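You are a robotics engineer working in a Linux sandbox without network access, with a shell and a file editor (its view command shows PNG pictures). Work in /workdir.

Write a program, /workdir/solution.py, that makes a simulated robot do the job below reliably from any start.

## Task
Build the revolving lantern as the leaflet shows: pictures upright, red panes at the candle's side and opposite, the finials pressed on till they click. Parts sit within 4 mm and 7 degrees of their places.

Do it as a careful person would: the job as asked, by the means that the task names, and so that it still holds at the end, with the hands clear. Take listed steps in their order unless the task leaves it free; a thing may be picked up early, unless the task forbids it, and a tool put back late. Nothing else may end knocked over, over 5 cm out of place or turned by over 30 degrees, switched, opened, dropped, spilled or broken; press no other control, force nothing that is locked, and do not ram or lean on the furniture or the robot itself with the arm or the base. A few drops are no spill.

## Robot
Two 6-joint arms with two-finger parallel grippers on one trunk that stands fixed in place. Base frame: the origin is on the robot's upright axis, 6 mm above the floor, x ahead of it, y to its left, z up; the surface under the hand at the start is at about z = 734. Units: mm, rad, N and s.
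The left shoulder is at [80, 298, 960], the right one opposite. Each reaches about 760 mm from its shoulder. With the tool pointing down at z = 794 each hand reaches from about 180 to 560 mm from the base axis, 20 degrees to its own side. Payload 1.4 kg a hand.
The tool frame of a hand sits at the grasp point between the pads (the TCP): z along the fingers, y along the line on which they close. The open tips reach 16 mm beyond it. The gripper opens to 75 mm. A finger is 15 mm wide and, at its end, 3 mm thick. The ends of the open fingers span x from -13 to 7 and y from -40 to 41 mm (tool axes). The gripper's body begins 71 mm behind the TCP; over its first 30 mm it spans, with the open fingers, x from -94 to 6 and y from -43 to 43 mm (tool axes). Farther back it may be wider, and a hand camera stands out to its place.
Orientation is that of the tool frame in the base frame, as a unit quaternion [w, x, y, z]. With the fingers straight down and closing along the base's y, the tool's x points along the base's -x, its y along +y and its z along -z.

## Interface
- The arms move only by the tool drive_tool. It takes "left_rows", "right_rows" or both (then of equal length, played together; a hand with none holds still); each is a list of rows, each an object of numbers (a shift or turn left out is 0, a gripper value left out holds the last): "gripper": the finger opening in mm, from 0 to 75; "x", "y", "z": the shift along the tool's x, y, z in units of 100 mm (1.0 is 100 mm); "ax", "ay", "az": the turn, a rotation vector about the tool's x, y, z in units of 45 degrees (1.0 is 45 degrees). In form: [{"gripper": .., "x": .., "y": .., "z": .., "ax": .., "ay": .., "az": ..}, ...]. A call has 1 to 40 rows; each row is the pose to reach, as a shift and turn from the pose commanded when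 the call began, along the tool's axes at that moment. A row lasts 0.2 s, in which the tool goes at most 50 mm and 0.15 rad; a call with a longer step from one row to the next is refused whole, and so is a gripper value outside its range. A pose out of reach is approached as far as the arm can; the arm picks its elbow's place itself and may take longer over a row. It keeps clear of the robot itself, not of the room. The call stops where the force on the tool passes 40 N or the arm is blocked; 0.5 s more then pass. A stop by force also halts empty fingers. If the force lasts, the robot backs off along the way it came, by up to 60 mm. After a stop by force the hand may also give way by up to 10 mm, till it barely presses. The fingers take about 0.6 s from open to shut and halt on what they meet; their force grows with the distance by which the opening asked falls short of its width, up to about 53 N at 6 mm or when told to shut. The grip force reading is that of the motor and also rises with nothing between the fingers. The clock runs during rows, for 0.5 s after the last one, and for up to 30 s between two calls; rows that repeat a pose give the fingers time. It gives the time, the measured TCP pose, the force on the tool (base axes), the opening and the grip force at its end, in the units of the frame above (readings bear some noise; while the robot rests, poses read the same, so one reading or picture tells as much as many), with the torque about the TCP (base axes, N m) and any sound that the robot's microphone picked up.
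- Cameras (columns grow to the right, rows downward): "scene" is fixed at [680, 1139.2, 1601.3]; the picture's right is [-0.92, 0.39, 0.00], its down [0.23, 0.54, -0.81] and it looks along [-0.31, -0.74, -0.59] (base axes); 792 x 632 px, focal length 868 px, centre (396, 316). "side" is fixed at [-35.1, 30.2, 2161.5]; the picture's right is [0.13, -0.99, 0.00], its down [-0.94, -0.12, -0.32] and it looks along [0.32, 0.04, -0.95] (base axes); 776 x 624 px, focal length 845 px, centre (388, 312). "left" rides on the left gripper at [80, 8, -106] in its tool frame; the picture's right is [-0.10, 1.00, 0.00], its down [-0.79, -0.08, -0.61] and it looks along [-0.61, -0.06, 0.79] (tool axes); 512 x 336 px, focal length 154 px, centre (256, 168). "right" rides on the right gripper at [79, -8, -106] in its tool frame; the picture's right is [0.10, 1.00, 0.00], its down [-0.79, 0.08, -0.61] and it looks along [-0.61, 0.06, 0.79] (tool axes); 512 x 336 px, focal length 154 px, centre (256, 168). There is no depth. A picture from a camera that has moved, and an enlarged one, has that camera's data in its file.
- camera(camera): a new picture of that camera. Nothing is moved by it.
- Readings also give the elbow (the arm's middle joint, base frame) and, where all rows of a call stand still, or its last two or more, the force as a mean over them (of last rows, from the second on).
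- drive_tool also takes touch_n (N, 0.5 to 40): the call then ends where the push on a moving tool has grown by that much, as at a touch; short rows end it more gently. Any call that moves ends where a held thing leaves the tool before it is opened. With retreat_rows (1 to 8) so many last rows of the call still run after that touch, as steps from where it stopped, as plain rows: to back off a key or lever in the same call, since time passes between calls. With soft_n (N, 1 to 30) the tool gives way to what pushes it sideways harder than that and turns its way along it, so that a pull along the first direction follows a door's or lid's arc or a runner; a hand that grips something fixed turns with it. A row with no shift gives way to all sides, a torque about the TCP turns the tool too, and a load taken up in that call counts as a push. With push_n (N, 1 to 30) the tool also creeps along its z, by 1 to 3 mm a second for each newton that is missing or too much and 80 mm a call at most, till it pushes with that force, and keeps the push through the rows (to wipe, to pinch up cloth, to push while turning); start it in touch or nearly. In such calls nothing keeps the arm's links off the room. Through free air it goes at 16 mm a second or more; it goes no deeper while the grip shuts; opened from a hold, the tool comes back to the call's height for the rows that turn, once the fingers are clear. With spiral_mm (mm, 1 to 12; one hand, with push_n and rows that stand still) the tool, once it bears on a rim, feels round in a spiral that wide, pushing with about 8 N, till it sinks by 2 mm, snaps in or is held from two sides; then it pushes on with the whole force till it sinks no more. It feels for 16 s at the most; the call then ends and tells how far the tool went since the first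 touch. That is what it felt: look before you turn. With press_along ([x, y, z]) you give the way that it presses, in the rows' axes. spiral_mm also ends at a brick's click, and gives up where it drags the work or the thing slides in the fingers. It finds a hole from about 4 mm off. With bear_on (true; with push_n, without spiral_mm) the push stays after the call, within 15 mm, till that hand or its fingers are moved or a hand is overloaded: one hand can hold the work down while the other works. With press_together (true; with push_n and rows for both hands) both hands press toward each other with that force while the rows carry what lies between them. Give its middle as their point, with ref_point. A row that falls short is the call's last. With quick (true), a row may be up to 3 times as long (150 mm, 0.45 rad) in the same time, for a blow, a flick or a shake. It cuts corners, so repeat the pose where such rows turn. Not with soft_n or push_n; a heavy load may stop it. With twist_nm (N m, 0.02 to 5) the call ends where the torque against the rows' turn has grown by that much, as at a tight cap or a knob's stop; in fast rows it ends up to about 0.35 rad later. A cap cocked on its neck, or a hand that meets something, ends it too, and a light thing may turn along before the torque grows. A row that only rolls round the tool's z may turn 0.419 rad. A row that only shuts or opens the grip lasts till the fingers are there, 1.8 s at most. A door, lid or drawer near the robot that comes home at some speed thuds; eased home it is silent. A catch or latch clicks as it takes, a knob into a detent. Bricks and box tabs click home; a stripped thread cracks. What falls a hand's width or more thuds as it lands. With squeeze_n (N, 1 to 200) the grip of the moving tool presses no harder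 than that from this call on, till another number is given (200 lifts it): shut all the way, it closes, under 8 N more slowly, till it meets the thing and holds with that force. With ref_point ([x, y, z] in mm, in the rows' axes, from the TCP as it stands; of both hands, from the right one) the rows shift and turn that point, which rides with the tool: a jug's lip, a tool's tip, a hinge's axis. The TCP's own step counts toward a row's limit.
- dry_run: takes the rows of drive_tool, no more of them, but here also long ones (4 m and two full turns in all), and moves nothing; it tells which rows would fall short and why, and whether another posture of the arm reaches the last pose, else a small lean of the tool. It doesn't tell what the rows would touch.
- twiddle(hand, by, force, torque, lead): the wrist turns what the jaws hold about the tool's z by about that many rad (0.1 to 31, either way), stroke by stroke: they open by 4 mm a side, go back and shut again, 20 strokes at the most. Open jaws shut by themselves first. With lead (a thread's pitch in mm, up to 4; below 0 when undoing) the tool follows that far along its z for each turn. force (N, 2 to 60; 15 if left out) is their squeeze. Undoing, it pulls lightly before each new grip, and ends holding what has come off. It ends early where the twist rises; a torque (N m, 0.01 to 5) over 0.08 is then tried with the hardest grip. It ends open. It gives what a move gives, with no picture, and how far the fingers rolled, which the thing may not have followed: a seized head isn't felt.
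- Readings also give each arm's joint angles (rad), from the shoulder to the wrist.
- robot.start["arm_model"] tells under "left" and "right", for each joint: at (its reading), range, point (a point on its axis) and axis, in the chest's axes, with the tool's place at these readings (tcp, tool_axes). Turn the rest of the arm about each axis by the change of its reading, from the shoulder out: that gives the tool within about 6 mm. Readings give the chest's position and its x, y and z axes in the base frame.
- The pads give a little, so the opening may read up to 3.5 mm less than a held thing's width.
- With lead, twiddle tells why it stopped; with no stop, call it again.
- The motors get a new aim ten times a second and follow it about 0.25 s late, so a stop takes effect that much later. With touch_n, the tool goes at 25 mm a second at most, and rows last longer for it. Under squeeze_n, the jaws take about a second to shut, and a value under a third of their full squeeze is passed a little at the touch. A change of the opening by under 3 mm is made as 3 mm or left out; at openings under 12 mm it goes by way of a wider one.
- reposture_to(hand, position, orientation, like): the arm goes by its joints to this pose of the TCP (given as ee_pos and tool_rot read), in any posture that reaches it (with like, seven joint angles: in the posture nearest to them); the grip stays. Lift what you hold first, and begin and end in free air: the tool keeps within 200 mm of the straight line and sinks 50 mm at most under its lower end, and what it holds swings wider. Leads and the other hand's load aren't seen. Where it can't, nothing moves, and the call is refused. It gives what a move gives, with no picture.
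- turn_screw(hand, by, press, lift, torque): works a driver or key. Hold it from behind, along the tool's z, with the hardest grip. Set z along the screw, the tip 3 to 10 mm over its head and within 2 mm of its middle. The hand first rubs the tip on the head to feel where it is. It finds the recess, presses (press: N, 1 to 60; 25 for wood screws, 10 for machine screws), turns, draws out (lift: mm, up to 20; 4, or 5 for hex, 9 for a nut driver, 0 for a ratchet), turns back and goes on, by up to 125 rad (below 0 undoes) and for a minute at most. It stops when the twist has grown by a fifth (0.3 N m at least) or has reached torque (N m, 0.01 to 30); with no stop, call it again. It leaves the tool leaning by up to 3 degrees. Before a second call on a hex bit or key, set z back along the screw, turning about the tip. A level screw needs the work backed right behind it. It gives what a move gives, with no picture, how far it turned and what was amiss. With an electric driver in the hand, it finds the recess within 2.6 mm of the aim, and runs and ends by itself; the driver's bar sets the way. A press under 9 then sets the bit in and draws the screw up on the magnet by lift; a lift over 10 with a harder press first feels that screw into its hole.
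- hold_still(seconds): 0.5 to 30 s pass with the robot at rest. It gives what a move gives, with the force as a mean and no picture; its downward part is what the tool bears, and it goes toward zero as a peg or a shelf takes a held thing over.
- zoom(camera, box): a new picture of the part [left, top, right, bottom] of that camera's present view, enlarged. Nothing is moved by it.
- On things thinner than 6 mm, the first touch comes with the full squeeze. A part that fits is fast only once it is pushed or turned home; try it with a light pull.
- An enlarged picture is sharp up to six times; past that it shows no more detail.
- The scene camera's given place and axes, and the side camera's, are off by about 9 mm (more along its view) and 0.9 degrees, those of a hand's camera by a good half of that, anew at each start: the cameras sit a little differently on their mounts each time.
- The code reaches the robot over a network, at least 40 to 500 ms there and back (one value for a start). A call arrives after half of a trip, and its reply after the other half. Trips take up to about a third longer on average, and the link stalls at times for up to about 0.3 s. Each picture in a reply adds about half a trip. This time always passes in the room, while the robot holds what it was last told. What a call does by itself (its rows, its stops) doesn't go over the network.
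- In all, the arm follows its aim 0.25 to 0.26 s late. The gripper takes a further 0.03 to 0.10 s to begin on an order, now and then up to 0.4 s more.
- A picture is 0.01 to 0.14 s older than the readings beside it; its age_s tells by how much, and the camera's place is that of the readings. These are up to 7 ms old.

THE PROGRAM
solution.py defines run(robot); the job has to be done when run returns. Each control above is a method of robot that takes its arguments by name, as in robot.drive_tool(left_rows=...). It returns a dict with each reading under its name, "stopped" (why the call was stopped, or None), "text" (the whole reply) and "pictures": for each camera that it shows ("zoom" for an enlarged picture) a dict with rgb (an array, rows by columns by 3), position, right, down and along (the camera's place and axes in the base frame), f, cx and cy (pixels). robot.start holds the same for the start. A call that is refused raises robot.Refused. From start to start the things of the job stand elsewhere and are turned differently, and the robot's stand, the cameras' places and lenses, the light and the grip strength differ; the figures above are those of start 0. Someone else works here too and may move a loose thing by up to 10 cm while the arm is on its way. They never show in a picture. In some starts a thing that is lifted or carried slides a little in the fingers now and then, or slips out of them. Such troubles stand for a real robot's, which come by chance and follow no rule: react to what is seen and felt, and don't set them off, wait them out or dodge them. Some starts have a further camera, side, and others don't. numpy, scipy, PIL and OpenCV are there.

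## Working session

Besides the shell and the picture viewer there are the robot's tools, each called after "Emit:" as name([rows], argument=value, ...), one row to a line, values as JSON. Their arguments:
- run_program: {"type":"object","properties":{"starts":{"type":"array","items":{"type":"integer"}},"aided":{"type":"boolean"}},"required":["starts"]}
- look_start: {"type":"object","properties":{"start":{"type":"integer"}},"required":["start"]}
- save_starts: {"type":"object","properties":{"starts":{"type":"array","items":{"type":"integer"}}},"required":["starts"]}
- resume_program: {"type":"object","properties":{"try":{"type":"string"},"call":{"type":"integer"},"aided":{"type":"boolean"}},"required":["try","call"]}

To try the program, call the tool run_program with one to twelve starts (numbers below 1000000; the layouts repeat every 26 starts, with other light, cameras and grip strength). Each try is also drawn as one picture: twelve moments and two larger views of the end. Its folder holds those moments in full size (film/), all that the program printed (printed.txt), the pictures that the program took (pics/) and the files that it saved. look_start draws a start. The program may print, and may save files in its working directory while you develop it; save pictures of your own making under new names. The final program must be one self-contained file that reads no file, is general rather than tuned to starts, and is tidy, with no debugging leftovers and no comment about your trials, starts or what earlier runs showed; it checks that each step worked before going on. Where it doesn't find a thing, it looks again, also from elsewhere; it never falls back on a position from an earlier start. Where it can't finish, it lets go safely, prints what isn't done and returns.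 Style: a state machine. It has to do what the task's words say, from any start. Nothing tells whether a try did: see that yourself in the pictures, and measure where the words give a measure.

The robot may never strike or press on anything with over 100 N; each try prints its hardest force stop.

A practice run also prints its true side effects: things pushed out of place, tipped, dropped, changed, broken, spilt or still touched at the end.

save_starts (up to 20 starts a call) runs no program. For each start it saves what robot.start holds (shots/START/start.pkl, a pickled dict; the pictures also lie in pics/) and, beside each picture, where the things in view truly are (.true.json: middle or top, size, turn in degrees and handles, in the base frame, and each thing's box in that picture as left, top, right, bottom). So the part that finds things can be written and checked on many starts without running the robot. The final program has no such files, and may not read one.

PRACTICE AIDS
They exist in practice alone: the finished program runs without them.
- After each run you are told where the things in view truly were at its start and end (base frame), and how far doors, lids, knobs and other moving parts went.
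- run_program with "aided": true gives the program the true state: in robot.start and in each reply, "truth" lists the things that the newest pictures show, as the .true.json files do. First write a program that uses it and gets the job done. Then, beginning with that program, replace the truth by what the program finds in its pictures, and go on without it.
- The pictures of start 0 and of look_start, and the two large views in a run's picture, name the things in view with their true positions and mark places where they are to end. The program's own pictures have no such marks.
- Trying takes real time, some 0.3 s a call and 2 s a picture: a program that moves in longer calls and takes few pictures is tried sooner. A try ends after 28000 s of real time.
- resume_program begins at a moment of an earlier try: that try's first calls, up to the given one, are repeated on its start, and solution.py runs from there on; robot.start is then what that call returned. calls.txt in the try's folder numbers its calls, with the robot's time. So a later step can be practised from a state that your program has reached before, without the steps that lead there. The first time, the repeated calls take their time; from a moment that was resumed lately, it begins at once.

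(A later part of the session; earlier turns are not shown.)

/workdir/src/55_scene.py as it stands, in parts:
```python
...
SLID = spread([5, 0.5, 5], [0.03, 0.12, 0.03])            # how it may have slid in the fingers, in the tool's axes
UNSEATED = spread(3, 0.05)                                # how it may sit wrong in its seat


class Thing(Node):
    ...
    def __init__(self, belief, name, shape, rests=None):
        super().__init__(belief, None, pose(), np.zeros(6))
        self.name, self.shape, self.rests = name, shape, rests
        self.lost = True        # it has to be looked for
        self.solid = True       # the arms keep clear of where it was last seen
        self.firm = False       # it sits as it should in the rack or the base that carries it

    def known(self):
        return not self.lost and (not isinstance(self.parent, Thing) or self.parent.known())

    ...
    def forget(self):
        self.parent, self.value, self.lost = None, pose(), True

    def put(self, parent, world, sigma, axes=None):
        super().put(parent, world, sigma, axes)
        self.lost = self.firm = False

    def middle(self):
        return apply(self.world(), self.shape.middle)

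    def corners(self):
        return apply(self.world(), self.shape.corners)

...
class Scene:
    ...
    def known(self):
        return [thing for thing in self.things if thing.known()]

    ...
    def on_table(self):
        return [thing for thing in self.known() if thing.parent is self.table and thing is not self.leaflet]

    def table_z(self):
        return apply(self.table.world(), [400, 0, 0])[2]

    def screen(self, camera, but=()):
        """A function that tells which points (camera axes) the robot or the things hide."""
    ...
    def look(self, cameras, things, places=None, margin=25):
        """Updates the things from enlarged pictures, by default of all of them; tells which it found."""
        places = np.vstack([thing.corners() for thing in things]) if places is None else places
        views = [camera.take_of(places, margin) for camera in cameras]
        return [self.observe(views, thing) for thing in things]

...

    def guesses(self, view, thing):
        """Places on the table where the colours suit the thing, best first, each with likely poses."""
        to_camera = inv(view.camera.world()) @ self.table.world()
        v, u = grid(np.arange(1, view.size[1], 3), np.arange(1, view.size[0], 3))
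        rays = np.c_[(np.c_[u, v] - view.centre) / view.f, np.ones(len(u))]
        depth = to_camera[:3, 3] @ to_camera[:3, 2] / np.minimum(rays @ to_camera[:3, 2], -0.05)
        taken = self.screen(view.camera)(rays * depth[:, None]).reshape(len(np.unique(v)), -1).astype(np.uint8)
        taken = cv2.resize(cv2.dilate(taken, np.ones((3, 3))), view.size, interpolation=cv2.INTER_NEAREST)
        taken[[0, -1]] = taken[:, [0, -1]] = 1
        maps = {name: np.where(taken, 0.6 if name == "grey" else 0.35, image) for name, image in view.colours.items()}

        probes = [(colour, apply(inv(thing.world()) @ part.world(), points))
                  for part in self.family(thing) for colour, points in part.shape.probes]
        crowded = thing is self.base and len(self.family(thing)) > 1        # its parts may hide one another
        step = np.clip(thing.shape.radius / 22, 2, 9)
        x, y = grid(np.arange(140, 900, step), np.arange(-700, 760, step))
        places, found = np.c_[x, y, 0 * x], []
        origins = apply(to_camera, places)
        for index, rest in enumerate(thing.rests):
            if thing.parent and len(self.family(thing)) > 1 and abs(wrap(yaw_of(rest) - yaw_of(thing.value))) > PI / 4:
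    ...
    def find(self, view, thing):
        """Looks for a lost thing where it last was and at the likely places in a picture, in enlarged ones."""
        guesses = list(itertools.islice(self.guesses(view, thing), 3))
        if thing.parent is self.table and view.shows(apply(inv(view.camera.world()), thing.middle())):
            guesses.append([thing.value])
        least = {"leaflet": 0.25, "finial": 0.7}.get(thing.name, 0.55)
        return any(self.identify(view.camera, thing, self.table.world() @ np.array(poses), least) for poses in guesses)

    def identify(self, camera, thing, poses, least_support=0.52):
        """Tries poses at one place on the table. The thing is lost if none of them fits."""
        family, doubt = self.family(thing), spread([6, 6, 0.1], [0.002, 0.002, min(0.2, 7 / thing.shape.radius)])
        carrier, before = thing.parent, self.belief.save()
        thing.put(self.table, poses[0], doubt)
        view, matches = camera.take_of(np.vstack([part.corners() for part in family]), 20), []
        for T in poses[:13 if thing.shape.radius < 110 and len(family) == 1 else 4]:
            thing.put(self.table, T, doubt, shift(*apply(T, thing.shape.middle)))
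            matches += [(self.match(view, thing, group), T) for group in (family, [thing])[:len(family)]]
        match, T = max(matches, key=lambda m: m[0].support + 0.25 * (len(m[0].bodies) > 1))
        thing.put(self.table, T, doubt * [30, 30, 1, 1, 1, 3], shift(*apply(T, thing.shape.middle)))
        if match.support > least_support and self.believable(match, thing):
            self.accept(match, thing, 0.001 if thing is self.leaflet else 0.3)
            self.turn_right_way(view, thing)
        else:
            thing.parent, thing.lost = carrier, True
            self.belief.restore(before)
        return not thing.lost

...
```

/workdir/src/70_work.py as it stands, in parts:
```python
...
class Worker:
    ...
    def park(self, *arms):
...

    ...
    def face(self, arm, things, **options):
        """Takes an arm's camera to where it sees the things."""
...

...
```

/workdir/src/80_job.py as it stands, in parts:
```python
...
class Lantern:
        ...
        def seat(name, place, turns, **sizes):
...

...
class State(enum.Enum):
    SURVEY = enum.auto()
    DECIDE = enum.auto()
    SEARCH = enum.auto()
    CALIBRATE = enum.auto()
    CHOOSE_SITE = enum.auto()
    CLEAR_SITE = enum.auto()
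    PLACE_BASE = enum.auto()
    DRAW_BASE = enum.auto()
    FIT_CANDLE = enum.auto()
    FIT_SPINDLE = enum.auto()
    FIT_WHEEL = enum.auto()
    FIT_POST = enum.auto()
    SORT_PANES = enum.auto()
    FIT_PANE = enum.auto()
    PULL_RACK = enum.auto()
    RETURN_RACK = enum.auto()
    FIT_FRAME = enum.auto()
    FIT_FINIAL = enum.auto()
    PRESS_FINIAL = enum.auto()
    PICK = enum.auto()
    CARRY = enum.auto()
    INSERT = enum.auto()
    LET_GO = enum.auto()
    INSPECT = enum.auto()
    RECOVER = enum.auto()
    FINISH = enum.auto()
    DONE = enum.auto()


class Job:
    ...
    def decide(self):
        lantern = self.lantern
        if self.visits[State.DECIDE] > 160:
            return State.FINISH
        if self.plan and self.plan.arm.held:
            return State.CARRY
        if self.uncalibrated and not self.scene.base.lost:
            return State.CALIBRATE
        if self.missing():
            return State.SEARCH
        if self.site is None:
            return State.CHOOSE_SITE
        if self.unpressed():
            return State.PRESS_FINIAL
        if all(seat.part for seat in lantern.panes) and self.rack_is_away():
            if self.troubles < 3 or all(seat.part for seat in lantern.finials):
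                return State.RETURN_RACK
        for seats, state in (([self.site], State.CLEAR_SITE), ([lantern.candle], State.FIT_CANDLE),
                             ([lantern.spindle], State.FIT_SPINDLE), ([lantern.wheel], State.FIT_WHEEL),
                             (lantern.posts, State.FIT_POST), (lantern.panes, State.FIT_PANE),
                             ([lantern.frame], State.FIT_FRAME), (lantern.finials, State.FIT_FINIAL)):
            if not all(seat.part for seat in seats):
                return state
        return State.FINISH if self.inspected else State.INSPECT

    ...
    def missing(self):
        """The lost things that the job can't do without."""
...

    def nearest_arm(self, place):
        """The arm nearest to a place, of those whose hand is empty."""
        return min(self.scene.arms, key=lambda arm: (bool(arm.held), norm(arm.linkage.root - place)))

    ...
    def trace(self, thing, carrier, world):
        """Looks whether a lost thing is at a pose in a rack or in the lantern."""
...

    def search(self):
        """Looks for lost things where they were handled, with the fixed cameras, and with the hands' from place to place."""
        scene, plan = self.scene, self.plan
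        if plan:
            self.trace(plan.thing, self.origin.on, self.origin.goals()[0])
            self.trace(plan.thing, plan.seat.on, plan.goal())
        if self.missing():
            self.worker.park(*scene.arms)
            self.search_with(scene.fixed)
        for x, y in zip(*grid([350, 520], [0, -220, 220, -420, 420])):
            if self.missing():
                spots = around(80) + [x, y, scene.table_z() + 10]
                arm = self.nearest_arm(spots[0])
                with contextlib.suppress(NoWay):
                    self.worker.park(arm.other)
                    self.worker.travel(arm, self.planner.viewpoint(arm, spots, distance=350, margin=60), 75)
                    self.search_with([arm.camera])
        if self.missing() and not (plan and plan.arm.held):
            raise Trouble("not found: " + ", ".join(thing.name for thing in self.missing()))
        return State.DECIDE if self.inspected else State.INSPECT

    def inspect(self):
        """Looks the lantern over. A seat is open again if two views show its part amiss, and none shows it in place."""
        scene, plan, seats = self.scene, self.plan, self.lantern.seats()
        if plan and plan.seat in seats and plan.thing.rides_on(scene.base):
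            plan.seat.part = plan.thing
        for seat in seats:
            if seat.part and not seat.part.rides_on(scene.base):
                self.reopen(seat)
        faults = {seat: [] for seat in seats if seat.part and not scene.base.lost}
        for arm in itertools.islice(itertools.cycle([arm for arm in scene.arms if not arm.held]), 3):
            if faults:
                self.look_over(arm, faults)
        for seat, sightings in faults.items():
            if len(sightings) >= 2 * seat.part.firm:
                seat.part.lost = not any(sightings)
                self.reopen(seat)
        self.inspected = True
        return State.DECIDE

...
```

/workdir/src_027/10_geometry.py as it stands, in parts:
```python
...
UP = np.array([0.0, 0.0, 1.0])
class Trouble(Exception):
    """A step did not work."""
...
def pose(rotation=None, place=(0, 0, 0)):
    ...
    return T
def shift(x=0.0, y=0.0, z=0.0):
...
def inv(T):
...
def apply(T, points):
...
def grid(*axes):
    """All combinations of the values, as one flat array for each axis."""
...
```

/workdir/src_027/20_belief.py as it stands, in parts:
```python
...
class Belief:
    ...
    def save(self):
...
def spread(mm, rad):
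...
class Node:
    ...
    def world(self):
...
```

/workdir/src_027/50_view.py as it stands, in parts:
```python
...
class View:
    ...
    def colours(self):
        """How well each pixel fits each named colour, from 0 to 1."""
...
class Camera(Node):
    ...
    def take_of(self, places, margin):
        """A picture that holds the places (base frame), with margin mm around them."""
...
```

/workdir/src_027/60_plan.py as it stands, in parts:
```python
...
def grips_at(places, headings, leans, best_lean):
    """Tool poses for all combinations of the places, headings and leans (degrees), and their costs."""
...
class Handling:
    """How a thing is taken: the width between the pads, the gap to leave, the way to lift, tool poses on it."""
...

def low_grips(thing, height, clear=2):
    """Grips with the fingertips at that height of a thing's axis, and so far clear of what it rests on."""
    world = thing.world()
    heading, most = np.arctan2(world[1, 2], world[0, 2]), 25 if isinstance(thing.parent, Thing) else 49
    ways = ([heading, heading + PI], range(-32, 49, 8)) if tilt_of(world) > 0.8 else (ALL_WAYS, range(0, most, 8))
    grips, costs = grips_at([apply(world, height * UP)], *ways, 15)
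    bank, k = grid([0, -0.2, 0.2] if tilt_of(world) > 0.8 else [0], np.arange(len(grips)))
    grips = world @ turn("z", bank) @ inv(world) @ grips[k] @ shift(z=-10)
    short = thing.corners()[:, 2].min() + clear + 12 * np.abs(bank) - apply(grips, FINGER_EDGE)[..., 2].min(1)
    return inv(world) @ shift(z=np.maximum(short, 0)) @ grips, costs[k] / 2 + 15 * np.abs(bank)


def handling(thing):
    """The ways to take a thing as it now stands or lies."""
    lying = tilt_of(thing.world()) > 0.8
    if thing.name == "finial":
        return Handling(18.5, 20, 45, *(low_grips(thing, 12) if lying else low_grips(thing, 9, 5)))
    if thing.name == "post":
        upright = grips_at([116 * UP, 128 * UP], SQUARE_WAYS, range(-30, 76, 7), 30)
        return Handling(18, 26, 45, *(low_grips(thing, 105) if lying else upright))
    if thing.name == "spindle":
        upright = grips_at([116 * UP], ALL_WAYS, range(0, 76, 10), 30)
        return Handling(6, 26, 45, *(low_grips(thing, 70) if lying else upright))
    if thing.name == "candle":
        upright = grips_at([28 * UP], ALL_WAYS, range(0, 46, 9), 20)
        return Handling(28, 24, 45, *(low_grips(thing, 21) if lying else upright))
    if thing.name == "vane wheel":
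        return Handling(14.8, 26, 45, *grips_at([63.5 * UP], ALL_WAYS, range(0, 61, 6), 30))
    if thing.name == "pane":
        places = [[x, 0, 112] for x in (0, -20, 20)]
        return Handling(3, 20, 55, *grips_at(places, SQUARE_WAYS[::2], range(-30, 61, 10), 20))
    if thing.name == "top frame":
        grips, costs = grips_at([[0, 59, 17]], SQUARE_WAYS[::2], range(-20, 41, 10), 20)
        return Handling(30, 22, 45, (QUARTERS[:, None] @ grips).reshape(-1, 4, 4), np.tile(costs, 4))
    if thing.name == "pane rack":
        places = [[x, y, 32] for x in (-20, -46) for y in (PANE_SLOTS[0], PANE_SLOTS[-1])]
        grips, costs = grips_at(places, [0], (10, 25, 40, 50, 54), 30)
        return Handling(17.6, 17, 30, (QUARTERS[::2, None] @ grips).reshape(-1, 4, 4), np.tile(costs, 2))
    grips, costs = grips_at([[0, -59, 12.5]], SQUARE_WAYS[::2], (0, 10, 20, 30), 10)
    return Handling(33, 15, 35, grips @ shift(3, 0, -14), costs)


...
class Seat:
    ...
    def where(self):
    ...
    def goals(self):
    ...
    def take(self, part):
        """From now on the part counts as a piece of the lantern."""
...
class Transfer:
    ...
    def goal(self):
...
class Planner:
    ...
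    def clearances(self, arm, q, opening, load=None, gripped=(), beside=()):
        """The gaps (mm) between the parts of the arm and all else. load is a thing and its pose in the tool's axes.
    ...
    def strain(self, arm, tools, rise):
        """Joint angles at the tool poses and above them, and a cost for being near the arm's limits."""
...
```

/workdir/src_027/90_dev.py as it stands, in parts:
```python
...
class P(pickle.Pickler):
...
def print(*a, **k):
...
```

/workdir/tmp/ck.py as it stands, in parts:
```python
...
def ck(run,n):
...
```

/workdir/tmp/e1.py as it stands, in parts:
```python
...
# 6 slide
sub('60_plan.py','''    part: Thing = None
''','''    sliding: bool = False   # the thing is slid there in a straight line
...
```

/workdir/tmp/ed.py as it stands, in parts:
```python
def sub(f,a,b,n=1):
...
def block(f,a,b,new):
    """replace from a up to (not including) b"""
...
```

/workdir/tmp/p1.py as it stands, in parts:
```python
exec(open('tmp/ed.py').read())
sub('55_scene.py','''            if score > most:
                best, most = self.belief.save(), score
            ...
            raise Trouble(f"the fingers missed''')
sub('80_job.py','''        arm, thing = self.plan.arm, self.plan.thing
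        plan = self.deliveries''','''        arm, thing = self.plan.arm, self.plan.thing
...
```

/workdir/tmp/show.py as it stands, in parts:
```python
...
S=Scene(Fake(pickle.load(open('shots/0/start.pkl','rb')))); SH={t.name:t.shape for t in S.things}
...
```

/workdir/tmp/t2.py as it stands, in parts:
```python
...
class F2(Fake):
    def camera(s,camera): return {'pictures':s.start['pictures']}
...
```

```bash
cd /workdir && cat tmp/g.sh; bash tmp/g.sh 027_start92 150 230 | cut -c1-170 | head -70; cat tmp/show.py | head -40
```

```text
#!/bin/bash
# g.sh run from to : grasps, inserts and troubles
awk -v a=$2 -v b=$3 '$1>=a && $1<=b' runs/$1/log.txt | grep "GRASP\|INSERT\|TROUBLE\|heard\|SEEK${4:+\\|$4}" | sed 's/ \+/ /g; s/ open .*//; s/ q \[.*//; s/; the commanded.*//' | cut -c1-120
150 GRASP spindle right [556. -63.7 825.3] lean 40 cost 0.3
158 TROUBLE stopped in row 7 (right hand): the held thing left the tool
161 SEEK False ['!spin:36/6/2.3'] [556.1 -64. 825.5]
163 SEEK False ['!spin:14/2/3.7'] [357.8 0.2 823.4]
175 GRASP spindle right [ 464.3 -101.8 756.3] lean 40 cost 1.3
183 TROUBLE the spindle is not where it was
185 SEEK False ['!spin:17/1/2.3'] [358.2 0.9 823.5]
197 GRASP spindle right [ 472.2 -101. 756.2] lean 40 cost 1.8
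204 TROUBLE the spindle is not where it was
206 SEEK False ['!spin:23/2/3.3'] [358.2 0.9 823.4]
218 GRASP spindle right [ 464.4 -101.7 756.2] lean 40 cost 1.8
226 TROUBLE the spindle is not where it was
228 SEEK False ['!spin:18/5/5.0'] [358.5 1.1 823.4]
"""show.py run cols n n n : overlay of recorded matches (blue expected, green found; red = rejected)"""
import sys; sys.path+=['tmp']
from rec import *
import warnings; warnings.filterwarnings('ignore')
S=Scene(Fake(pickle.load(open('shots/0/start.pkl','rb')))); SH={t.name:t.shape for t in S.things}
def draw(r,plain=False):
    v=View(r['pic'],None); im=np.ascontiguousarray((255*(v.rgb[:,:,::-1]/255)**.7).astype(np.uint8))
    best={}
    for e in r['m']:
        if e['i'] not in best or e['ok'] or not best[e['i']]['ok'] and e['sup']>best[e['i']]['sup']: best[e['i']]=e
    for e in [] if plain else best.values():
        if e['name'] not in SH: continue
        m=Match.__new__(Match); m.view=v; m.bodies=[(SH[e['name']],pose())]; m.screen=lambda p:np.zeros(len(p),bool)
        for T,c in ((e['exp'],(255,80,0)),(e['pose'],(0,255,0) if e['ok'] else (0,0,255))):
            for p in v.pixels(apply(T,m.outline(T)[0]))[::2]: cv2.circle(im,tuple(np.round(p*16).astype(int).tolist()),10,c,-1,cv2.LINE_AA,4)
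    im=cv2.resize(im,(round(im.shape[1]*336/im.shape[0]),336),interpolation=cv2.INTER_AREA)
    cv2.putText(im,'%d %s'%(r['n'],r['cam']),(3,14),0,.5,(0,255,255)); return im
if __name__=='__main__':
    a=sys.argv[1:]; have=sorted(int(x[:4]) for x in zipfile.ZipFile(f'runs/{a[0]}/rec.zip').namelist() if x[0]!='c'); mont([draw(rec(a[0],next(h for h in have if h>=abs(int(n)))),n[0]=='-') for n in a[2:]],int(a[1]),'tmp/a.png')
```

```bash
cd /workdir && export OMP_NUM_THREADS=1; python3 tmp/show.py 027_start92 3 -161 183 -204 && cp tmp/a.png tmp/a1.png; grep -h DROP runs/027_*/log.txt | cut -c1-150; for r in 82 88; do bash tmp/g.sh 027_start$r 195 300 | head -14; done
```

```text
107 DROP candle from 42.0 {(424.0, -5.0, 41, 0)}
220 DROP vane wheel from 154.0 {(326.0, 31.0, 100, 0)}
244 DROP post from 45.0 {(417.0, 135.0, 7, 90)}
275 DROP post from 35.0 set()
140 DROP vane wheel from 32.0 {(415.0, -199.0, 30, 0)}
202 DROP post from 47.0 {(403.0, 47.0, 26, 90)}
235 DROP post from 90.0 {(493.0, 1.0, 13, 84), (403.0, 47.0, 26, 90)}
180 DROP spindle from 30.0 {(133.0, 117.0, -634, 146)}
222 DROP post from 162.0 {(469.0, -271.0, 30, 90)}
288 DROP post from 38.0 {(469.0, -271.0, 29, 90), (392.0, 72.0, 99, 4)}
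107 DROP candle from 46.0 {(381.0, -273.0, 13, 90)}
68 DROP vane wheel from 5.0 {(309.0, 147.0, 34, 0)}
143 DROP candle from 38.0 {(323.0, 0.0, 28, 0)}
82 DROP candle from 33.0 {(383.0, -333.0, 22, 0)}
139 DROP spindle from 52.0 {(430.0, -108.0, 75, 0)}
192 DROP vane wheel from 164.0 {(369.0, 62.0, 112, 59)}
102 DROP candle from 37.0 {(390.0, -282.0, 22, 0)}
202 TROUBLE forced drop
205 SEEK False ['!post:10/2/2.5'] [ 577.8 -285.8 825.1]
207 SEEK False ['!post:24/5/4.3'] [412.9 56. 823.1]
218 GRASP post right [ 572.5 -231.1 825. ] lean 33 cost 0.2
235 TROUBLE forced drop
238 SEEK False ['!post:7/3/3.6'] [ 572.4 -231.1 825. ]
240 SEEK False ['!post:26/2/1.5'] [301. 57.4 823.2]
251 GRASP post right [ 588.5 -395.4 825.3] lean 40 cost 0.7
265 INSERT post socket 3 [301.3 57.9 742.7] lean 40
285 GRASP post right [ 583.2 -340.6 825.4] lean 26 cost 0.1
298 INSERT post socket 1 [411.8 -56.2 743. ] lean 26
205 GRASP post right [ 487.5 -308.2 837.6] lean 33 cost 0.5
222 TROUBLE forced drop
225 SEEK False ['!post:25/40/12.0'] [ 487.5 -308.1 837.5]
227 SEEK False ['!post:20/11/7.6'] [396. 67.2 835.4]
255 TROUBLE no longer in its place: post
269 GRASP post right [ 492.8 -253. 838.5] lean 33 cost 0.6
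281 INSERT post socket 3 [395.4 66.2 755.7] lean 33
288 TROUBLE forced drop
295 INSERT post socket 3 [395.4 66.8 755.6] lean 33
```

View /workdir/tmp/a1.png

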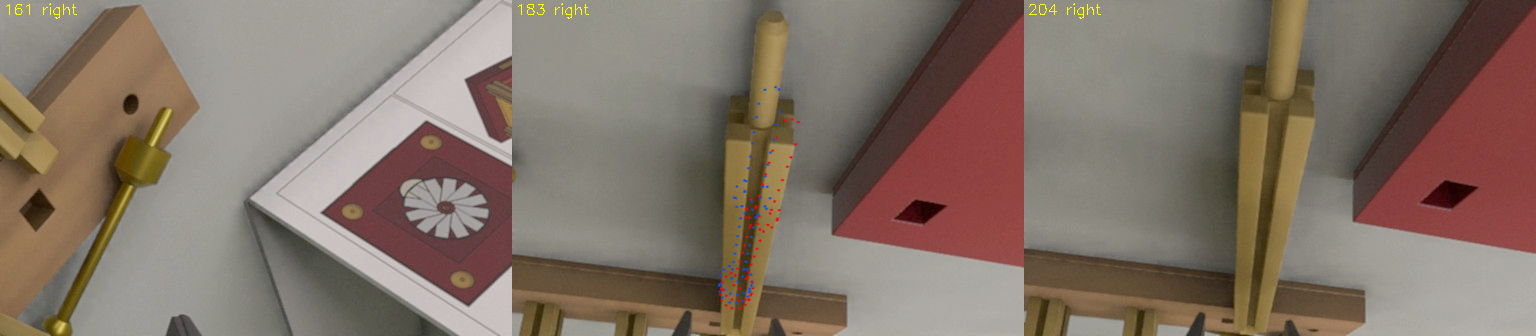

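```bash
cd /workdir && cat > tmp/p2.py <<'EOF'
exec(open('tmp/ed.py').read())
sub('55_scene.py','''UNSEATED = spread(3, 0.05)                                # how it may sit wrong in its seat
''','''UNSEATED = spread(3, 0.05)                                # how it may sit wrong in its seat
PROPPED = spread([4, 4, 10], [0.12, 0.12, 0.05])          # how it may lie on other things after a fall
''')
sub('55_scene.py','''        self.firm = False       # it sits as it should in the rack or the base that carries it
''','''        self.firm = False       # it sits as it should in the rack or the base that carries it
        self.fallen = False     # it may lie on or against other things
''')
sub('55_scene.py','''        self.parent, self.value, self.lost = None, pose(), True
''','''        self.parent, self.value, self.lost, self.fallen = None, pose(), True, True
''')
block('55_scene.py','''    def guesses(self, view, thing):''','''        probes = [(colour, apply(inv(thing.world())''','''    def open_colours(self, view, but):
        """A picture's colour maps, made neutral where the table is hidden by what is known."""
        to_camera = inv(view.camera.world()) @ self.table.world()
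        v, u = grid(np.arange(1, view.size[1], 3), np.arange(1, view.size[0], 3))
        rays = np.c_[(np.c_[u, v] - view.centre) / view.f, np.ones(len(u))]
        depth = to_camera[:3, 3] @ to_camera[:3, 2] / np.minimum(rays @ to_camera[:3, 2], -0.05)
        taken = self.screen(view.camera, but)(rays * depth[:, None]).reshape(len(np.unique(v)), -1).astype(np.uint8)
        taken = cv2.resize(cv2.dilate(taken, np.ones((3, 3))), view.size, interpolation=cv2.INTER_NEAREST)
        taken[[0, -1]] = taken[:, [0, -1]] = 1
        return {name: np.where(taken, 0.6 if name == "grey" else 0.35, image) for name, image in view.colours.items()}

    def guesses(self, view, thing):
        """Places on the table where the colours suit the thing, best first, each with likely poses."""
        to_camera, maps = inv(view.camera.world()) @ self.table.world(), self.open_colours(view, ())
        if thing.fallen:
            maps["warm"] = self.open_colours(view, (self.base, self.frame))["warm"]
''')
sub('55_scene.py','''        guesses = list(itertools.islice(self.guesses(view, thing), 3))
''','''        thing.fallen |= isinstance(thing.parent, Thing)
        guesses = list(itertools.islice(self.guesses(view, thing), 3 + 2 * thing.fallen))
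''')
sub('55_scene.py','''{"leaflet": 0.25, "finial": 0.7}''','''{"leaflet": 0.25, "finial": 0.7, "spindle": 0.68}''')
sub('55_scene.py','''        carrier, before = thing.parent, self.belief.save()
        thing.put(self.table, poses[0], doubt)
        view, matches = camera.take_of(np.vstack([part.corners() for part in family]), 20), []
''','''        carrier, before = thing.parent, self.belief.save()
        if thing.fallen:
            sight = camera.world()[:3, 3] - poses[0, :3, 3]
            poses, doubt = shift(*7 * sight / sight[2]) @ poses, doubt + PROPPED
        thing.put(self.table, poses[0], doubt)
        view, matches = camera.take_of(np.vstack([part.corners() for part in family]), 20), []
''')
sub('60_plan.py','''def low_grips(thing, height, clear=2):
    """Grips with the fingertips at that height of a thing's axis, and so far clear of what it rests on."""''','''def low_grips(thing, *heights, clear=2):
    """Grips with the fingertips at these heights of a thing's axis, and so far clear of what it rests on."""''')
sub('60_plan.py','''grips_at([apply(world, height * UP)], *ways, 15)''','''grips_at(apply(world, np.outer(heights, UP)), *ways, 15)''')
sub('60_plan.py','''low_grips(thing, 9, 5)''','''low_grips(thing, 9, clear=5)''')
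sub('60_plan.py','''Handling(18, 26, 45, *(low_grips(thing, 105) if lying else upright))''','''Handling(18, 20, 45, *low_grips(thing, 105, 70, 128)) if lying else Handling(18, 26, 45, *upright)''')
sub('60_plan.py','''Handling(6, 26, 45, *(low_grips(thing, 70) if lying else upright))''','''Handling(6, 18, 45, *low_grips(thing, 70, 48, 112)) if lying else Handling(6, 26, 45, *upright)''')
sub('80_job.py','''    SEARCH = enum.auto()
''','''    SEARCH = enum.auto()
    EXAMINE = enum.auto()
''')
sub('80_job.py','''        if self.missing():
            return State.SEARCH
''','''        if self.fallen():
            return State.EXAMINE
        if self.missing():
            return State.SEARCH
''')
sub('80_job.py','''    def nearest_arm(self, place):''','''    def fallen(self):
        return [thing for thing in self.scene.on_table() if thing.fallen]

    def nearest_arm(self, place):''')
sub('80_job.py','''    def inspect(self):''','''    def examine(self):
        """Looks from above and from the side at how a fallen thing lies."""
        scene, thing = self.scene, self.fallen()[0]
        arm = self.nearest_arm(thing.middle())
        self.worker.face(arm, [thing])
        thing.lost = True
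        if scene.find(arm.camera.take(), thing):
            self.worker.face(arm, [thing], across=thing.world()[:3, 2])
            thing.lost = scene.look([arm.camera], [thing]) == [False]
        if thing.lost:
            raise Trouble(f"the {thing.name} is not where it seemed to lie")
        thing.fallen = False
        return State.DECIDE

    def inspect(self):''')
EOF
python3 tmp/p2.py; python3 - <<'EOF'
import zipfile
for r in (92,82,88,101,90,94,78):
    print(r,[int(n[2:]) for n in zipfile.ZipFile(f'/workdir/runs/027_start{r}/rec.zip').namelist() if n[0]=='c' and 100<int(n[2:])<260])
EOF
PATCH='Thing.fallen=False' ./build.py dev FIT_PANE 027_start92 158; head -3 runs/027_start92/calls.txt; sed -n 157,160p runs/027_start92/calls.txt | cut -c1-150
```

```text
92 [108, 111, 118, 129, 133, 143, 148, 158, 172, 183, 194, 204, 215, 226, 237, 248, 259]
82 [109, 113, 127, 140, 152, 162, 166, 183, 194, 202, 216, 227, 235, 249]
88 [101, 108, 119, 123, 143, 154, 158, 172, 182, 186, 203, 215, 222, 252, 255]
101 [107, 116, 128, 135, 226]
90 [107, 116, 128, 135, 147, 153, 164, 171, 178, 184, 196, 203, 215, 217]
94 [101, 105, 120, 131, 139, 144, 156, 160, 174, 184, 192]
78 [110, 113, 120, 130, 133, 140, 151, 155, 169, 181, 185, 199, 210, 213, 220, 225, 236, 244, 258]
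2844 lines
1 0.9 s reposture_to
2 1.6 s reposture_to
3 5.5 s drive_tool
157 248.4 s drive_tool
158 249.2 s reposture_to
159 250.0 s drive_tool
160 254.3 s drive_tool
```

Emit:
resume_program(try="027_start92", call=158, aided=true)

```text
start 92: the program ran to its end; ended at 934 s after 316 calls; force stops 0; side effects: none; picture: runs/028_start92/film.png
truly, at the start (base frame, mm): lantern base middle [457.0, 95.0, 758.0], turned -91.0 degrees; lantern post middle [552.0, -120.0, 836.0], turned -89.0 degrees; lantern post middle [553.0, -175.0, 836.0], turned -89.0 degrees; lantern post middle [554.0, -230.0, 836.0], turned -89.0 degrees; lantern post middle [555.0, -285.0, 836.0], turned -89.0 degrees; lantern pane middle [473.0, 310.0, 817.0], turned -79.0 degrees; lantern pane middle [508.0, 317.0, 817.0], turned -79.0 degrees; lantern pane middle [547.0, 325.0, 817.0], turned -79.0 degrees; lantern pane middle [582.0, 332.0, 817.0], turned -79.0 degrees; battery candle middle [327.0, -170.0, 771.0], turned -116.0 degrees; spindle middle [550.0, -65.0, 824.0], turned -89.0 degrees; vane wheel middle [340.0, -57.0, 781.0], turned 37.0 degrees; top frame middle [332.0, 291.0, 753.0], turned -90.0 degrees; finial middle [244.0, -80.0, 757.0], turned 6.0 degrees; finial middle [302.0, -227.0, 757.0], turned -96.0 degrees; finial middle [362.0, -245.0, 757.0], turned -22.0 degrees
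truly, at the end (base frame, mm): lantern base middle [353.0, -1.0, 758.0], turned -90.0 degrees; lantern post middle [455.0, -103.0, 765.0], turned 98.0 degrees; lantern post middle [550.0, -156.0, 836.0], turned -88.0 degrees; lantern post middle [552.0, -211.0, 836.0], turned -88.0 degrees; lantern post middle [555.0, -266.0, 836.0], turned -88.0 degrees; lantern pane middle [473.0, 310.0, 817.0], turned -79.0 degrees; lantern pane middle [508.0, 317.0, 817.0], turned -79.0 degrees; lantern pane middle [547.0, 325.0, 817.0], turned -79.0 degrees; lantern pane middle [582.0, 332.0, 817.0], turned -79.0 degrees; battery candle middle [324.0, -1.0, 776.0], turned -77.0 degrees; spindle middle [585.0, -99.0, 767.0], turned -145.0 degrees; vane wheel middle [313.0, 145.0, 781.0], turned 60.0 degrees; top frame middle [332.0, 291.0, 753.0], turned -90.0 degrees; finial middle [335.0, 293.0, 757.0], turned 49.0 degrees; finial middle [302.0, -227.0, 757.0], turned -96.0 degrees; finial middle [362.0, -245.0, 757.0], turned -22.0 degrees
INSERT: the spindle is not seen in the fingers
FIT_SPINDLE: no spindle can be brought to the centre hole
EXAMINE: the spindle is not where it seemed to lie
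FIT_SPINDLE: no spindle can be brought to the centre hole
EXAMINE: the spindle is not where it seemed to lie
FIT_SPINDLE: no spindle can be brought to the centre hole
Not done: no part sits at the centre hole.
calls 474 t 933.8
```

```bash
cd /workdir && export OMP_NUM_THREADS=1; awk '$1<=250' runs/028_start92/log.txt | grep -v "stroke\|glide\|^[0-9]* *line" | cut -c1-150 | head -70
```

```text
158 == INSPECT t=0 cpu=0
160 == CARRY t=255 cpu=2
164 INSERT spindle the centre hole [358.    0.4 754.7] lean 40 q [0.84 0.14 1.84 0.39 0.04 0.01]
166   look 165 l base:98/2/1.2 spin:45/7/30.2*
166   look 166 r base:88/1/0.6 !spin:40/4/8.0*
166   seen [1.6 -2.5 36.9|-2 -4 -13]
168   SEEK False ['spin:55/1/8.1*', 'spin:47/1/2.6*'] [361.1  -0.  860.5]
168 TROUBLE the spindle is not seen in the fingers
168 == RECOVER t=261 cpu=5
169   grip 0 [1.9 -2.7 37.1|-3 -4 -14] F [1.3 1.2 0.2] open 0.0
169 == SEARCH t=265 cpu=5
171   SEEK False ['!spin:30/2/3.0'] [556.1 -64.  825.6]
173   SEEK False ['!spin:14/12/7.6'] [358.5   0.5 823.6]
180   identify side !spin:64/4/18.8* [ 0.   0.  68.7]
181   identify side !spin:63/0/2.6* [ 0.   0.  68.7]
182   identify side !spin:56/16/44.1* [ 0.   0.  68.7]
183   identify side !spin:65/3/7.7* [ 0.   0.  68.7]
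184   identify side !spin:35/6/26.2* [ 0.   0.  68.7]
189   identify scene !spin:62/5/24.8* [ 0.   0.  68.7]
190   identify scene !spin:57/4/20.8* [ 0.   0.  68.7]
191   identify scene !spin:61/6/23.4* [ 0.   0.  68.7]
192   identify scene spin:90/7/32.5* [591.3 -98.8 770.4]
192 == INSPECT t=282 cpu=36
194 == EXAMINE t=319 cpu=37
197   identify right !spin:29/6/20.7* [591.2 -98.8 770.3]
198   identify right !spin:29/6/23.9* [591.2 -98.8 770.3]
199   identify right !spin:29/4/11.9* [591.2 -98.8 770.3]
200   identify right !spin:30/12/39.2* [591.2 -98.8 770.3]
201   identify right !spin:41/16/19.7* [591.2 -98.8 770.3]
202   identify right spin:91/1/10.5 [589.8 -97.3 768.2]
204   look 204 r spin:69/0/2.2*
204 == FIT_SPINDLE t=343 cpu=53
204 TROUBLE no spindle can be brought to the centre hole
204 == RECOVER t=343 cpu=53
204 == SEARCH t=343 cpu=53
206   SEEK False ['!spin:28/1/2.6'] [556.2 -64.  825.3]
208   SEEK False ['!spin:18/11/5.5'] [358.2   0.9 823.3]
215   identify side !spin:64/1/8.3* [ 0.   0.  68.7]
216   identify side !spin:63/2/8.0* [ 0.   0.  68.7]
217   identify side !spin:59/15/41.5* [ 0.   0.  68.7]
218   identify side !spin:33/7/19.9* [ 0.   0.  68.7]
219   identify side !spin:32/9/23.6* [ 0.   0.  68.7]
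224   identify scene !spin:61/4/23.4* [ 0.   0.  68.7]
225   identify scene !spin:55/6/24.2* [ 0.   0.  68.7]
226   identify scene !spin:61/4/21.0* [ 0.   0.  68.7]
227   identify scene spin:92/7/32.9* [591.6 -99.1 771. ]
227 == INSPECT t=359 cpu=83
229 == EXAMINE t=396 cpu=84
232   identify right !spin:58/6/15.1* [591.6 -99.1 771.1]
233   identify right !spin:54/5/26.7* [591.6 -99.1 771.1]
234   identify right !spin:61/10/15.9* [591.6 -99.1 771.1]
235   identify right !spin:51/11/36.6* [591.6 -99.1 771.1]
236   identify right !spin:49/13/47.1* [591.6 -99.1 771.1]
237   identify right spin:84/1/9.9 [588.6 -99.3 769.8]
239   look 239 r spin:75/2/1.9
239 == FIT_SPINDLE t=415 cpu=96
239 TROUBLE no spindle can be brought to the centre hole
239 == RECOVER t=415 cpu=97
239 == SEARCH t=415 cpu=97
241   SEEK False ['!spin:19/14/7.3'] [556.2 -64.  825.4]
243   SEEK False ['!spin:12/1/2.1'] [358.5   0.9 823.4]
250   identify side !spin:61/3/14.6* [ 0.   0.  68.7]
```

```bash
cd /workdir && export OMP_NUM_THREADS=1; cat > tmp/q1.py <<'EOF'
exec(open('tmp/ck.py').read())
np.set_printoptions(linewidth=200,suppress=True,precision=1)
job=ck('028_start92',204); S=job.scene; P=job.planner; t=S.spindle; t.lost=False
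print(t.world(), S.table_z(), S.post_rack.middle(), S.leaflet.world()[:3,3])
how=handling(t); arm=S.arms[1]; P.daring=1
q,c=P.strain(arm,t.world()@how.entries,how.lift); u=np.flatnonzero(np.isfinite(c)); print(len(c),len(u))
G=np.array(P.clearances(arm,q[:,u],how.width+how.gap,gripped=[t])).min(1)
sol=[x.name for x in S.things if x.solid]
names=['b:table']+['b:'+n for n in sol]+['self','f:table']+['f:'+n for n in sol if n!='spindle']+['trunk']
for k in np.argsort(-G.min(0))[:12]:
    T=t.world()@how.grips[u[k]]; print(how.grips[u[k]][:3,3], T[:3,2], 'cost %.1f'%c[u[k]], [(names[i],round(G[i,k],1)) for i in np.argsort(G[:,k])[:3]])
EOF
python3 tmp/q1.py; grep -h "identify" runs/02[13]_*/log.txt | grep -v '!' | awk '{split($4,a,"[:/]"); k=a[1]" "($3=="left"||$3=="right"?"hand":$3); v[k]=v[k]" "a[2]} END{for(k in v) print k, v[k]}' | python3 -c "
import sys,numpy as np
for l in sorted(sys.stdin):
    p=l.split(); v=[float(x) for x in p[2:] if x.isdigit()]
    if v: print(p[:2],len(v),np.quantile(v,[0,.1,.5]))"; python3 tmp/show.py 028_start92 3 192 202 204
```

```text
[[ -0.2   0.8   0.5 555.5]
 [  0.2   0.5  -0.8 -41.9]
 [ -1.   -0.   -0.3 786.2]
 [  0.    0.    0.    1. ]] 748.6924682481908 [ 558.4 -174.   759.7] [672.4 200.3 748.9]
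198 50
[-9.4 -2.2 45.4] [ 0.2  0.1 -1. ] cost 0.5 [('b:post', np.float64(-2.0)), ('f:post rack', np.float64(-2.0)), ('f:post', np.float64(4.0))]
[-9.  -2.1 44.1] [ 0.2 -0.  -1. ] cost 0.5 [('b:post', np.float64(-2.8)), ('f:post rack', np.float64(-2.0)), ('b:post', np.float64(7.8))]
[-7.6 -1.7 63.7] [ 0.3 -0.3 -0.9] cost 0.7 [('b:post', np.float64(-5.0)), ('f:post rack', np.float64(-2.9)), ('f:post', np.float64(3.7))]
[-8.4 -1.9 64.9] [ 0.3 -0.1 -0.9] cost 0.6 [('b:post', np.float64(-5.1)), ('f:post rack', np.float64(-2.5)), ('f:post', np.float64(0.7))]
[-8.4 -1.9 42.9] [ 0.3 -0.1 -0.9] cost 0.6 [('b:post', np.float64(-6.1)), ('f:post rack', np.float64(-2.0)), ('b:post', np.float64(11.9))]
[-9.  -2.1 66.1] [ 0.2 -0.  -1. ] cost 0.5 [('f:post', np.float64(-6.5)), ('b:post', np.float64(-5.8)), ('f:post rack', np.float64(-2.5))]
[-6.6 -1.5 40.7] [ 0.4 -0.4 -0.8] cost 1.1 [('b:post', np.float64(-6.7)), ('f:post rack', np.float64(-2.5)), ('f:post', np.float64(15.7))]
[-10.7  -2.1 107.6] [ 0.2 -0.  -1. ] cost 0.9 [('b:post', np.float64(-7.1)), ('b:post', np.float64(-1.1)), ('f:post', np.float64(7.5))]
[-10.5  -2.2 109.1] [ 0.2  0.1 -1. ] cost 1.9 [('b:post', np.float64(-7.3)), ('b:post', np.float64(-3.4)), ('f:post', np.float64(6.0))]
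[-9.7 -2.2 46.8] [ 0.1  0.2 -1. ] cost 0.6 [('b:post', np.float64(-8.3)), ('f:post', np.float64(-4.1)), ('f:post rack', np.float64(-2.0))]
[-10.8  -2.  106.2] [ 0.3 -0.1 -0.9] cost 0.6 [('b:post', np.float64(-9.0)), ('b:post', np.float64(-6.1)), ('f:post', np.float64(3.5))]
[-4.4 -1.  39.1] [ 0.5 -0.6 -0.7] cost 1.2 [('f:post', np.float64(-9.6)), ('f:post rack', np.float64(-2.0)), ('b:post', np.float64(12.3))]
['base', 'hand'] 32 [55.  93.3 99. ]
['base', 'scene'] 1 [95. 95. 95.]
['base', 'side'] 28 [74.  87.7 97. ]
['cand', 'hand'] 2 [85. 85. 85.]
['cand', 'scene'] 6 [65.  76.5 90.5]
['cand', 'side'] 21 [63. 91. 97.]
['fini', 'hand'] 167 [63.  76.6 90. ]
['fini', 'scene'] 14 [82.  84.9 92. ]
['fini', 'side'] 91 [68. 83. 90.]
['fram', 'side'] 26 [89.  90.  96.5]
['leaf', 'side'] 24 [59. 65. 76.]
['rack', 'hand'] 62 [54.  80.2 90. ]
['rack', 'scene'] 3 [87.  88.6 95. ]
['rack', 'side'] 45 [86.  89.4 94. ]
['whee', 'hand'] 1 [71. 71. 71.]
['whee', 'scene'] 2 [77.  77.8 81. ]
['whee', 'side'] 25 [76.  79.4 83. ]
```

View /workdir/tmp/a.png

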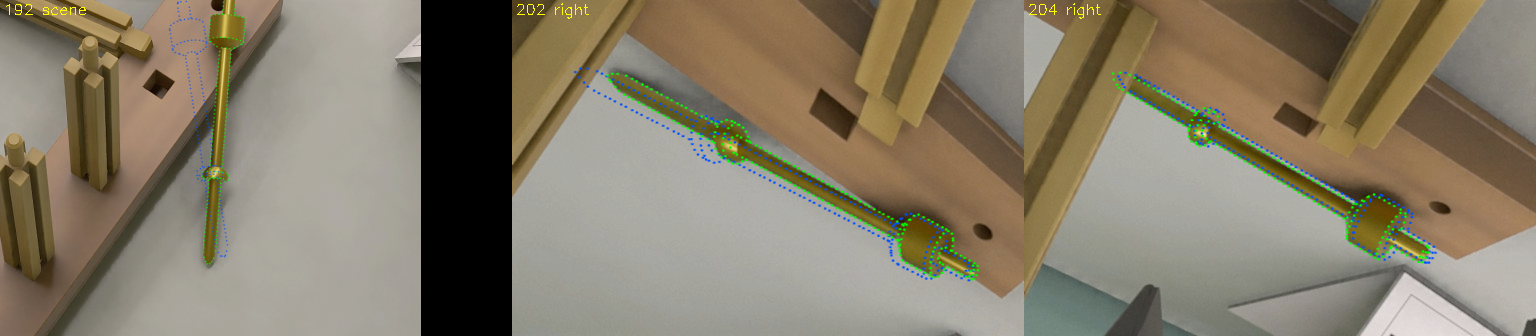

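```bash
cd /workdir && cat > tmp/p3.py <<'EOF'
exec(open('tmp/ed.py').read())
sub('55_scene.py','''{"leaflet": 0.25, "finial": 0.7, "spindle": 0.68}.get(thing.name, 0.55)''','''{"leaflet": 0.25, "finial": 0.7}.get(thing.name, 0.7 if thing.fallen else 0.55)''')
block('80_job.py','''    def search(self):''','''        if self.missing():
            self.worker.park(*scene.arms)''','''    def check_rack(self, rack):
        """A part that has fallen over its rack may have knocked others out."""
        arm, family = self.nearest_arm(rack.middle()), self.scene.family(rack)
        self.worker.face(arm, family)
        found = self.scene.look([arm.camera], family)
        for part, there in zip(family[1:], found[1:]) if found[0] else ():
            part.lost = there is False
            self.trace(part, rack, part.world())

    def search(self):
        """Looks for lost things where they were handled, with the fixed cameras, and with the hands' from place to place."""
        scene, plan = self.scene, self.plan
        if plan:
            self.trace(plan.thing, self.origin.on, self.origin.goals()[0])
            if plan.thing.lost and self.origin.rims:
                self.check_rack(self.origin.on)
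            self.trace(plan.thing, plan.seat.on, plan.goal())
''')
EOF
python3 tmp/p3.py; PATCH='Thing.fallen=False; job.state=State.RECOVER' ./build.py dev FIT_PANE 027_start92 158
```

```text
2855 lines
```

Emit:
resume_program(try="027_start92", call=158, aided=true)

```text
start 92: the program ran to its end; ended at 808 s after 238 calls; force stops 0; side effects: none; picture: runs/029_start92/film.png
truly, at the start (base frame, mm): lantern base middle [457.0, 95.0, 758.0], turned -91.0 degrees; lantern post middle [552.0, -120.0, 836.0], turned -89.0 degrees; lantern post middle [553.0, -175.0, 836.0], turned -89.0 degrees; lantern post middle [554.0, -230.0, 836.0], turned -89.0 degrees; lantern post middle [555.0, -285.0, 836.0], turned -89.0 degrees; lantern pane middle [473.0, 310.0, 817.0], turned -79.0 degrees; lantern pane middle [508.0, 317.0, 817.0], turned -79.0 degrees; lantern pane middle [547.0, 325.0, 817.0], turned -79.0 degrees; lantern pane middle [582.0, 332.0, 817.0], turned -79.0 degrees; battery candle middle [327.0, -170.0, 771.0], turned -116.0 degrees; spindle middle [550.0, -65.0, 824.0], turned -89.0 degrees; vane wheel middle [340.0, -57.0, 781.0], turned 37.0 degrees; top frame middle [332.0, 291.0, 753.0], turned -90.0 degrees; finial middle [244.0, -80.0, 757.0], turned 6.0 degrees; finial middle [302.0, -227.0, 757.0], turned -96.0 degrees; finial middle [362.0, -245.0, 757.0], turned -22.0 degrees
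truly, at the end (base frame, mm): lantern base middle [353.0, -1.0, 758.0], turned -90.0 degrees; lantern post middle [455.0, -103.0, 765.0], turned 98.0 degrees; lantern post middle [550.0, -156.0, 836.0], turned -88.0 degrees; lantern post middle [552.0, -211.0, 836.0], turned -88.0 degrees; lantern post middle [555.0, -266.0, 836.0], turned -88.0 degrees; lantern pane middle [473.0, 310.0, 817.0], turned -79.0 degrees; lantern pane middle [508.0, 317.0, 817.0], turned -79.0 degrees; lantern pane middle [547.0, 325.0, 817.0], turned -79.0 degrees; lantern pane middle [582.0, 332.0, 817.0], turned -79.0 degrees; battery candle middle [324.0, -1.0, 776.0], turned -77.0 degrees; spindle middle [585.0, -99.0, 767.0], turned -145.0 degrees; vane wheel middle [313.0, 145.0, 781.0], turned 60.0 degrees; top frame middle [332.0, 291.0, 753.0], turned -90.0 degrees; finial middle [335.0, 293.0, 757.0], turned 49.0 degrees; finial middle [302.0, -227.0, 757.0], turned -96.0 degrees; finial middle [362.0, -245.0, 757.0], turned -22.0 degrees
FIT_SPINDLE: no spindle can be brought to the centre hole
EXAMINE: the spindle is not where it seemed to lie
FIT_SPINDLE: no spindle can be brought to the centre hole
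PICK: the spindle lies otherwise than planned for
FIT_SPINDLE: no spindle can be brought to the centre hole
Not done: no part sits at the centre hole.
calls 396 t 807.5
```

```bash
cd /workdir && export OMP_NUM_THREADS=1; awk '$1<=215' runs/029_start92/log.txt | grep -v "stroke\|glide\|^[0-9]* *line" | cut -c1-150 | head -48; bash tmp/g.sh 029_start92 215 400 | grep -v SEEK | head; python3 - <<'EOF'
import zipfile
print([int(n[2:]) for n in zipfile.ZipFile(f'/workdir/runs/029_start92/rec.zip').namelist() if n[0]=='c'])
EOF
```

```text
158 == RECOVER t=0 cpu=0
159   grip 0  F [-0.1  0.3 -0.5] open 0.0
159 == SEARCH t=250 cpu=0
161   SEEK False ['!spin:31/1/2.1'] [556.1 -64.  825.5]
163   look 163 r rack:75/3/18.2* !post:22/9/2.5* post:87/1/0.6 post:78/0/0.3 post:90/1/0.4
165   SEEK False ['!post:19/21/9.6'] [ 554.1 -102.5  837.5]
167   SEEK False ['!spin:17/7/6.7'] [357.8   0.2 823.5]
174   identify side !spin:57/4/22.3* [ 0.   0.  68.7]
175   identify side !spin:63/0/5.4* [ 0.   0.  68.7]
176   identify side !spin:56/17/41.3* [ 0.   0.  68.7]
177   identify side !spin:64/4/14.4* [ 0.   0.  68.7]
178   identify side !spin:37/2/14.7* [ 0.   0.  68.7]
179   identify side post:83/3/15.1* [ 461.1 -103.2  761. ]
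184   identify scene spin:91/5/24.2* [590.5 -98.2 767.5]
184 == INSPECT t=278 cpu=32
186 == EXAMINE t=315 cpu=33
189   identify right spin:78/1/12.8* [ 605.  -129.7  762. ]
191   look 191 r spin:82/1/11.6*
191 == EXAMINE t=326 cpu=38
194   identify right post:93/5/25.4* [ 459.6 -102.3  766.2]
196   look 196 r post:83/0/0.9
196 == FIT_SPINDLE t=337 cpu=43
196 TROUBLE no spindle can be brought to the centre hole
196 == RECOVER t=337 cpu=44
196 == SEARCH t=337 cpu=44
198   SEEK False ['!spin:31/1/2.3'] [551.4 -45.2 825.5]
200   look 200 r rack:83/1/0.8 post:83/1/0.2 post:83/1/0.2 post:92/0/0.1
202   SEEK False ['!spin:24/11/6.5'] [358.2   0.8 823.6]
209   identify side !spin:32/6/11.5* [ 0.   0.  68.7]
210   identify side !spin:35/1/14.0* [ 0.   0.  68.7]
211   identify side spin:79/1/12.2* [589.4 -92.8 759.6]
211 == INSPECT t=358 cpu=57
213 == EXAMINE t=377 cpu=58
218 TROUBLE no spindle can be brought to the centre hole
240 TROUBLE no spindle can be brought to the centre hole
265 TROUBLE the spindle is not where it seemed to lie
287 TROUBLE no spindle can be brought to the centre hole
314 TROUBLE no spindle can be brought to the centre hole
340 TROUBLE no spindle can be brought to the centre hole
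365 TROUBLE no spindle can be brought to the centre hole
389 GRASP spindle right [598.3 -96. 760.7] lean -20 cost 16.6
391 TROUBLE the spindle lies otherwise than planned for
394 TROUBLE no spindle can be brought to the centre hole
[158, 186, 191, 196, 196, 213, 218, 218, 235, 240, 240, 257, 265, 282, 287, 287, 304, 314, 314, 332, 340, 340, 358, 365, 365, 382, 387, 391, 394]
```

```bash
cd /workdir && export OMP_NUM_THREADS=1; grep "identify right spin\|look .* spin" runs/029_start92/log.txt | head -16; sed -i "s/ck('028_start92',204)/ck(sys.argv[1],int(sys.argv[2]))/" tmp/q1.py; python3 tmp/q1.py 029_start92 218 | sed 's/np.float64//g' | head -14; python3 tmp/show.py 029_start92 3 189 191 194
```

```text
189   identify right spin:78/1/12.8* [ 605.  -129.7  762. ]
191   look 191 r spin:82/1/11.6*
216   identify right spin:87/5/24.2* [591.4 -97.4 767.3]
218   look 218 r spin:77/1/7.1*
238   identify right spin:80/14/40.7* [592.  -97.1 766.3]
240   look 240 r spin:85/1/1.8
263   identify right spin:86/3/17.0* [ 602.6 -122.9  762.9]
285   identify right spin:80/1/7.7* [589.3 -76.2 763.8]
287   look 287 r spin:58/1/4.9*
312   identify right spin:87/1/7.7 [590.3 -97.5 769.1]
314   look 314 r spin:84/6/1.9
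338   identify right spin:81/4/20.3* [589.3 -97.5 768.6]
340   look 340 r spin:83/0/0.7
363   identify right spin:80/4/20.7* [590.1 -97.5 768.6]
365   look 365 r spin:95/2/2.0
385   identify right spin:85/10/31.3* [593.5 -91.1 761.9]
[[ -0.1   0.8   0.5 553.8]
 [  0.2   0.5  -0.8 -44.2]
 [ -1.    0.   -0.2 785.2]
 [  0.    0.    0.    1. ]] 749.1707278712428 [ 555.6 -155.3  760.2] [672.3 200.4 749.4]
198 50
[-11.4  -1.6 106.2] [ 0.3 -0.1 -0.9] cost 0.6 [('f:post rack', (-0.0)), ('f:post', (1.9)), ('b:post', (1.9))]
[-5.7 -1.1 39.9] [ 0.5 -0.5 -0.8] cost 0.7 [('f:post rack', (-2.0)), ('f:post', (9.5)), ('f:post', (10.8))]
[-9.1 -1.8 44.2] [ 0.2 -0.  -1. ] cost 0.5 [('f:post rack', (-2.0)), ('b:post', (9.0)), ('f:post', (12.0))]
[-9.5 -1.9 45.5] [ 0.2  0.1 -1. ] cost 0.5 [('f:post rack', (-2.0)), ('b:post', (12.7)), ('f:post', (13.4))]
[-9.8 -1.9 46.9] [ 0.1  0.2 -1. ] cost 0.6 [('f:post rack', (-2.0)), ('b:post', (10.9)), ('f:post', (14.5))]
[-9.8 -1.9 48.3] [ 0.   0.3 -0.9] cost 0.8 [('f:post rack', (-2.0)), ('b:post', (9.0)), ('f:post', (16.1))]
[-8.5 -1.7 42.9] [ 0.3 -0.1 -0.9] cost 0.5 [('f:post rack', (-2.0)), ('b:post', (-0.0)), ('f:post', (11.6))]
[-4.5 -0.9 39.1] [ 0.5 -0.6 -0.7] cost 1.0 [('f:post rack', (-2.1)), ('f:post', (9.7)), ('f:post', (21.9))]
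[-9.7 -1.9 49.7] [-0.1  0.4 -0.9] cost 1.5 [('b:post', (-2.2)), ('f:post rack', (-2.0)), ('f:post', (14.4))]
```

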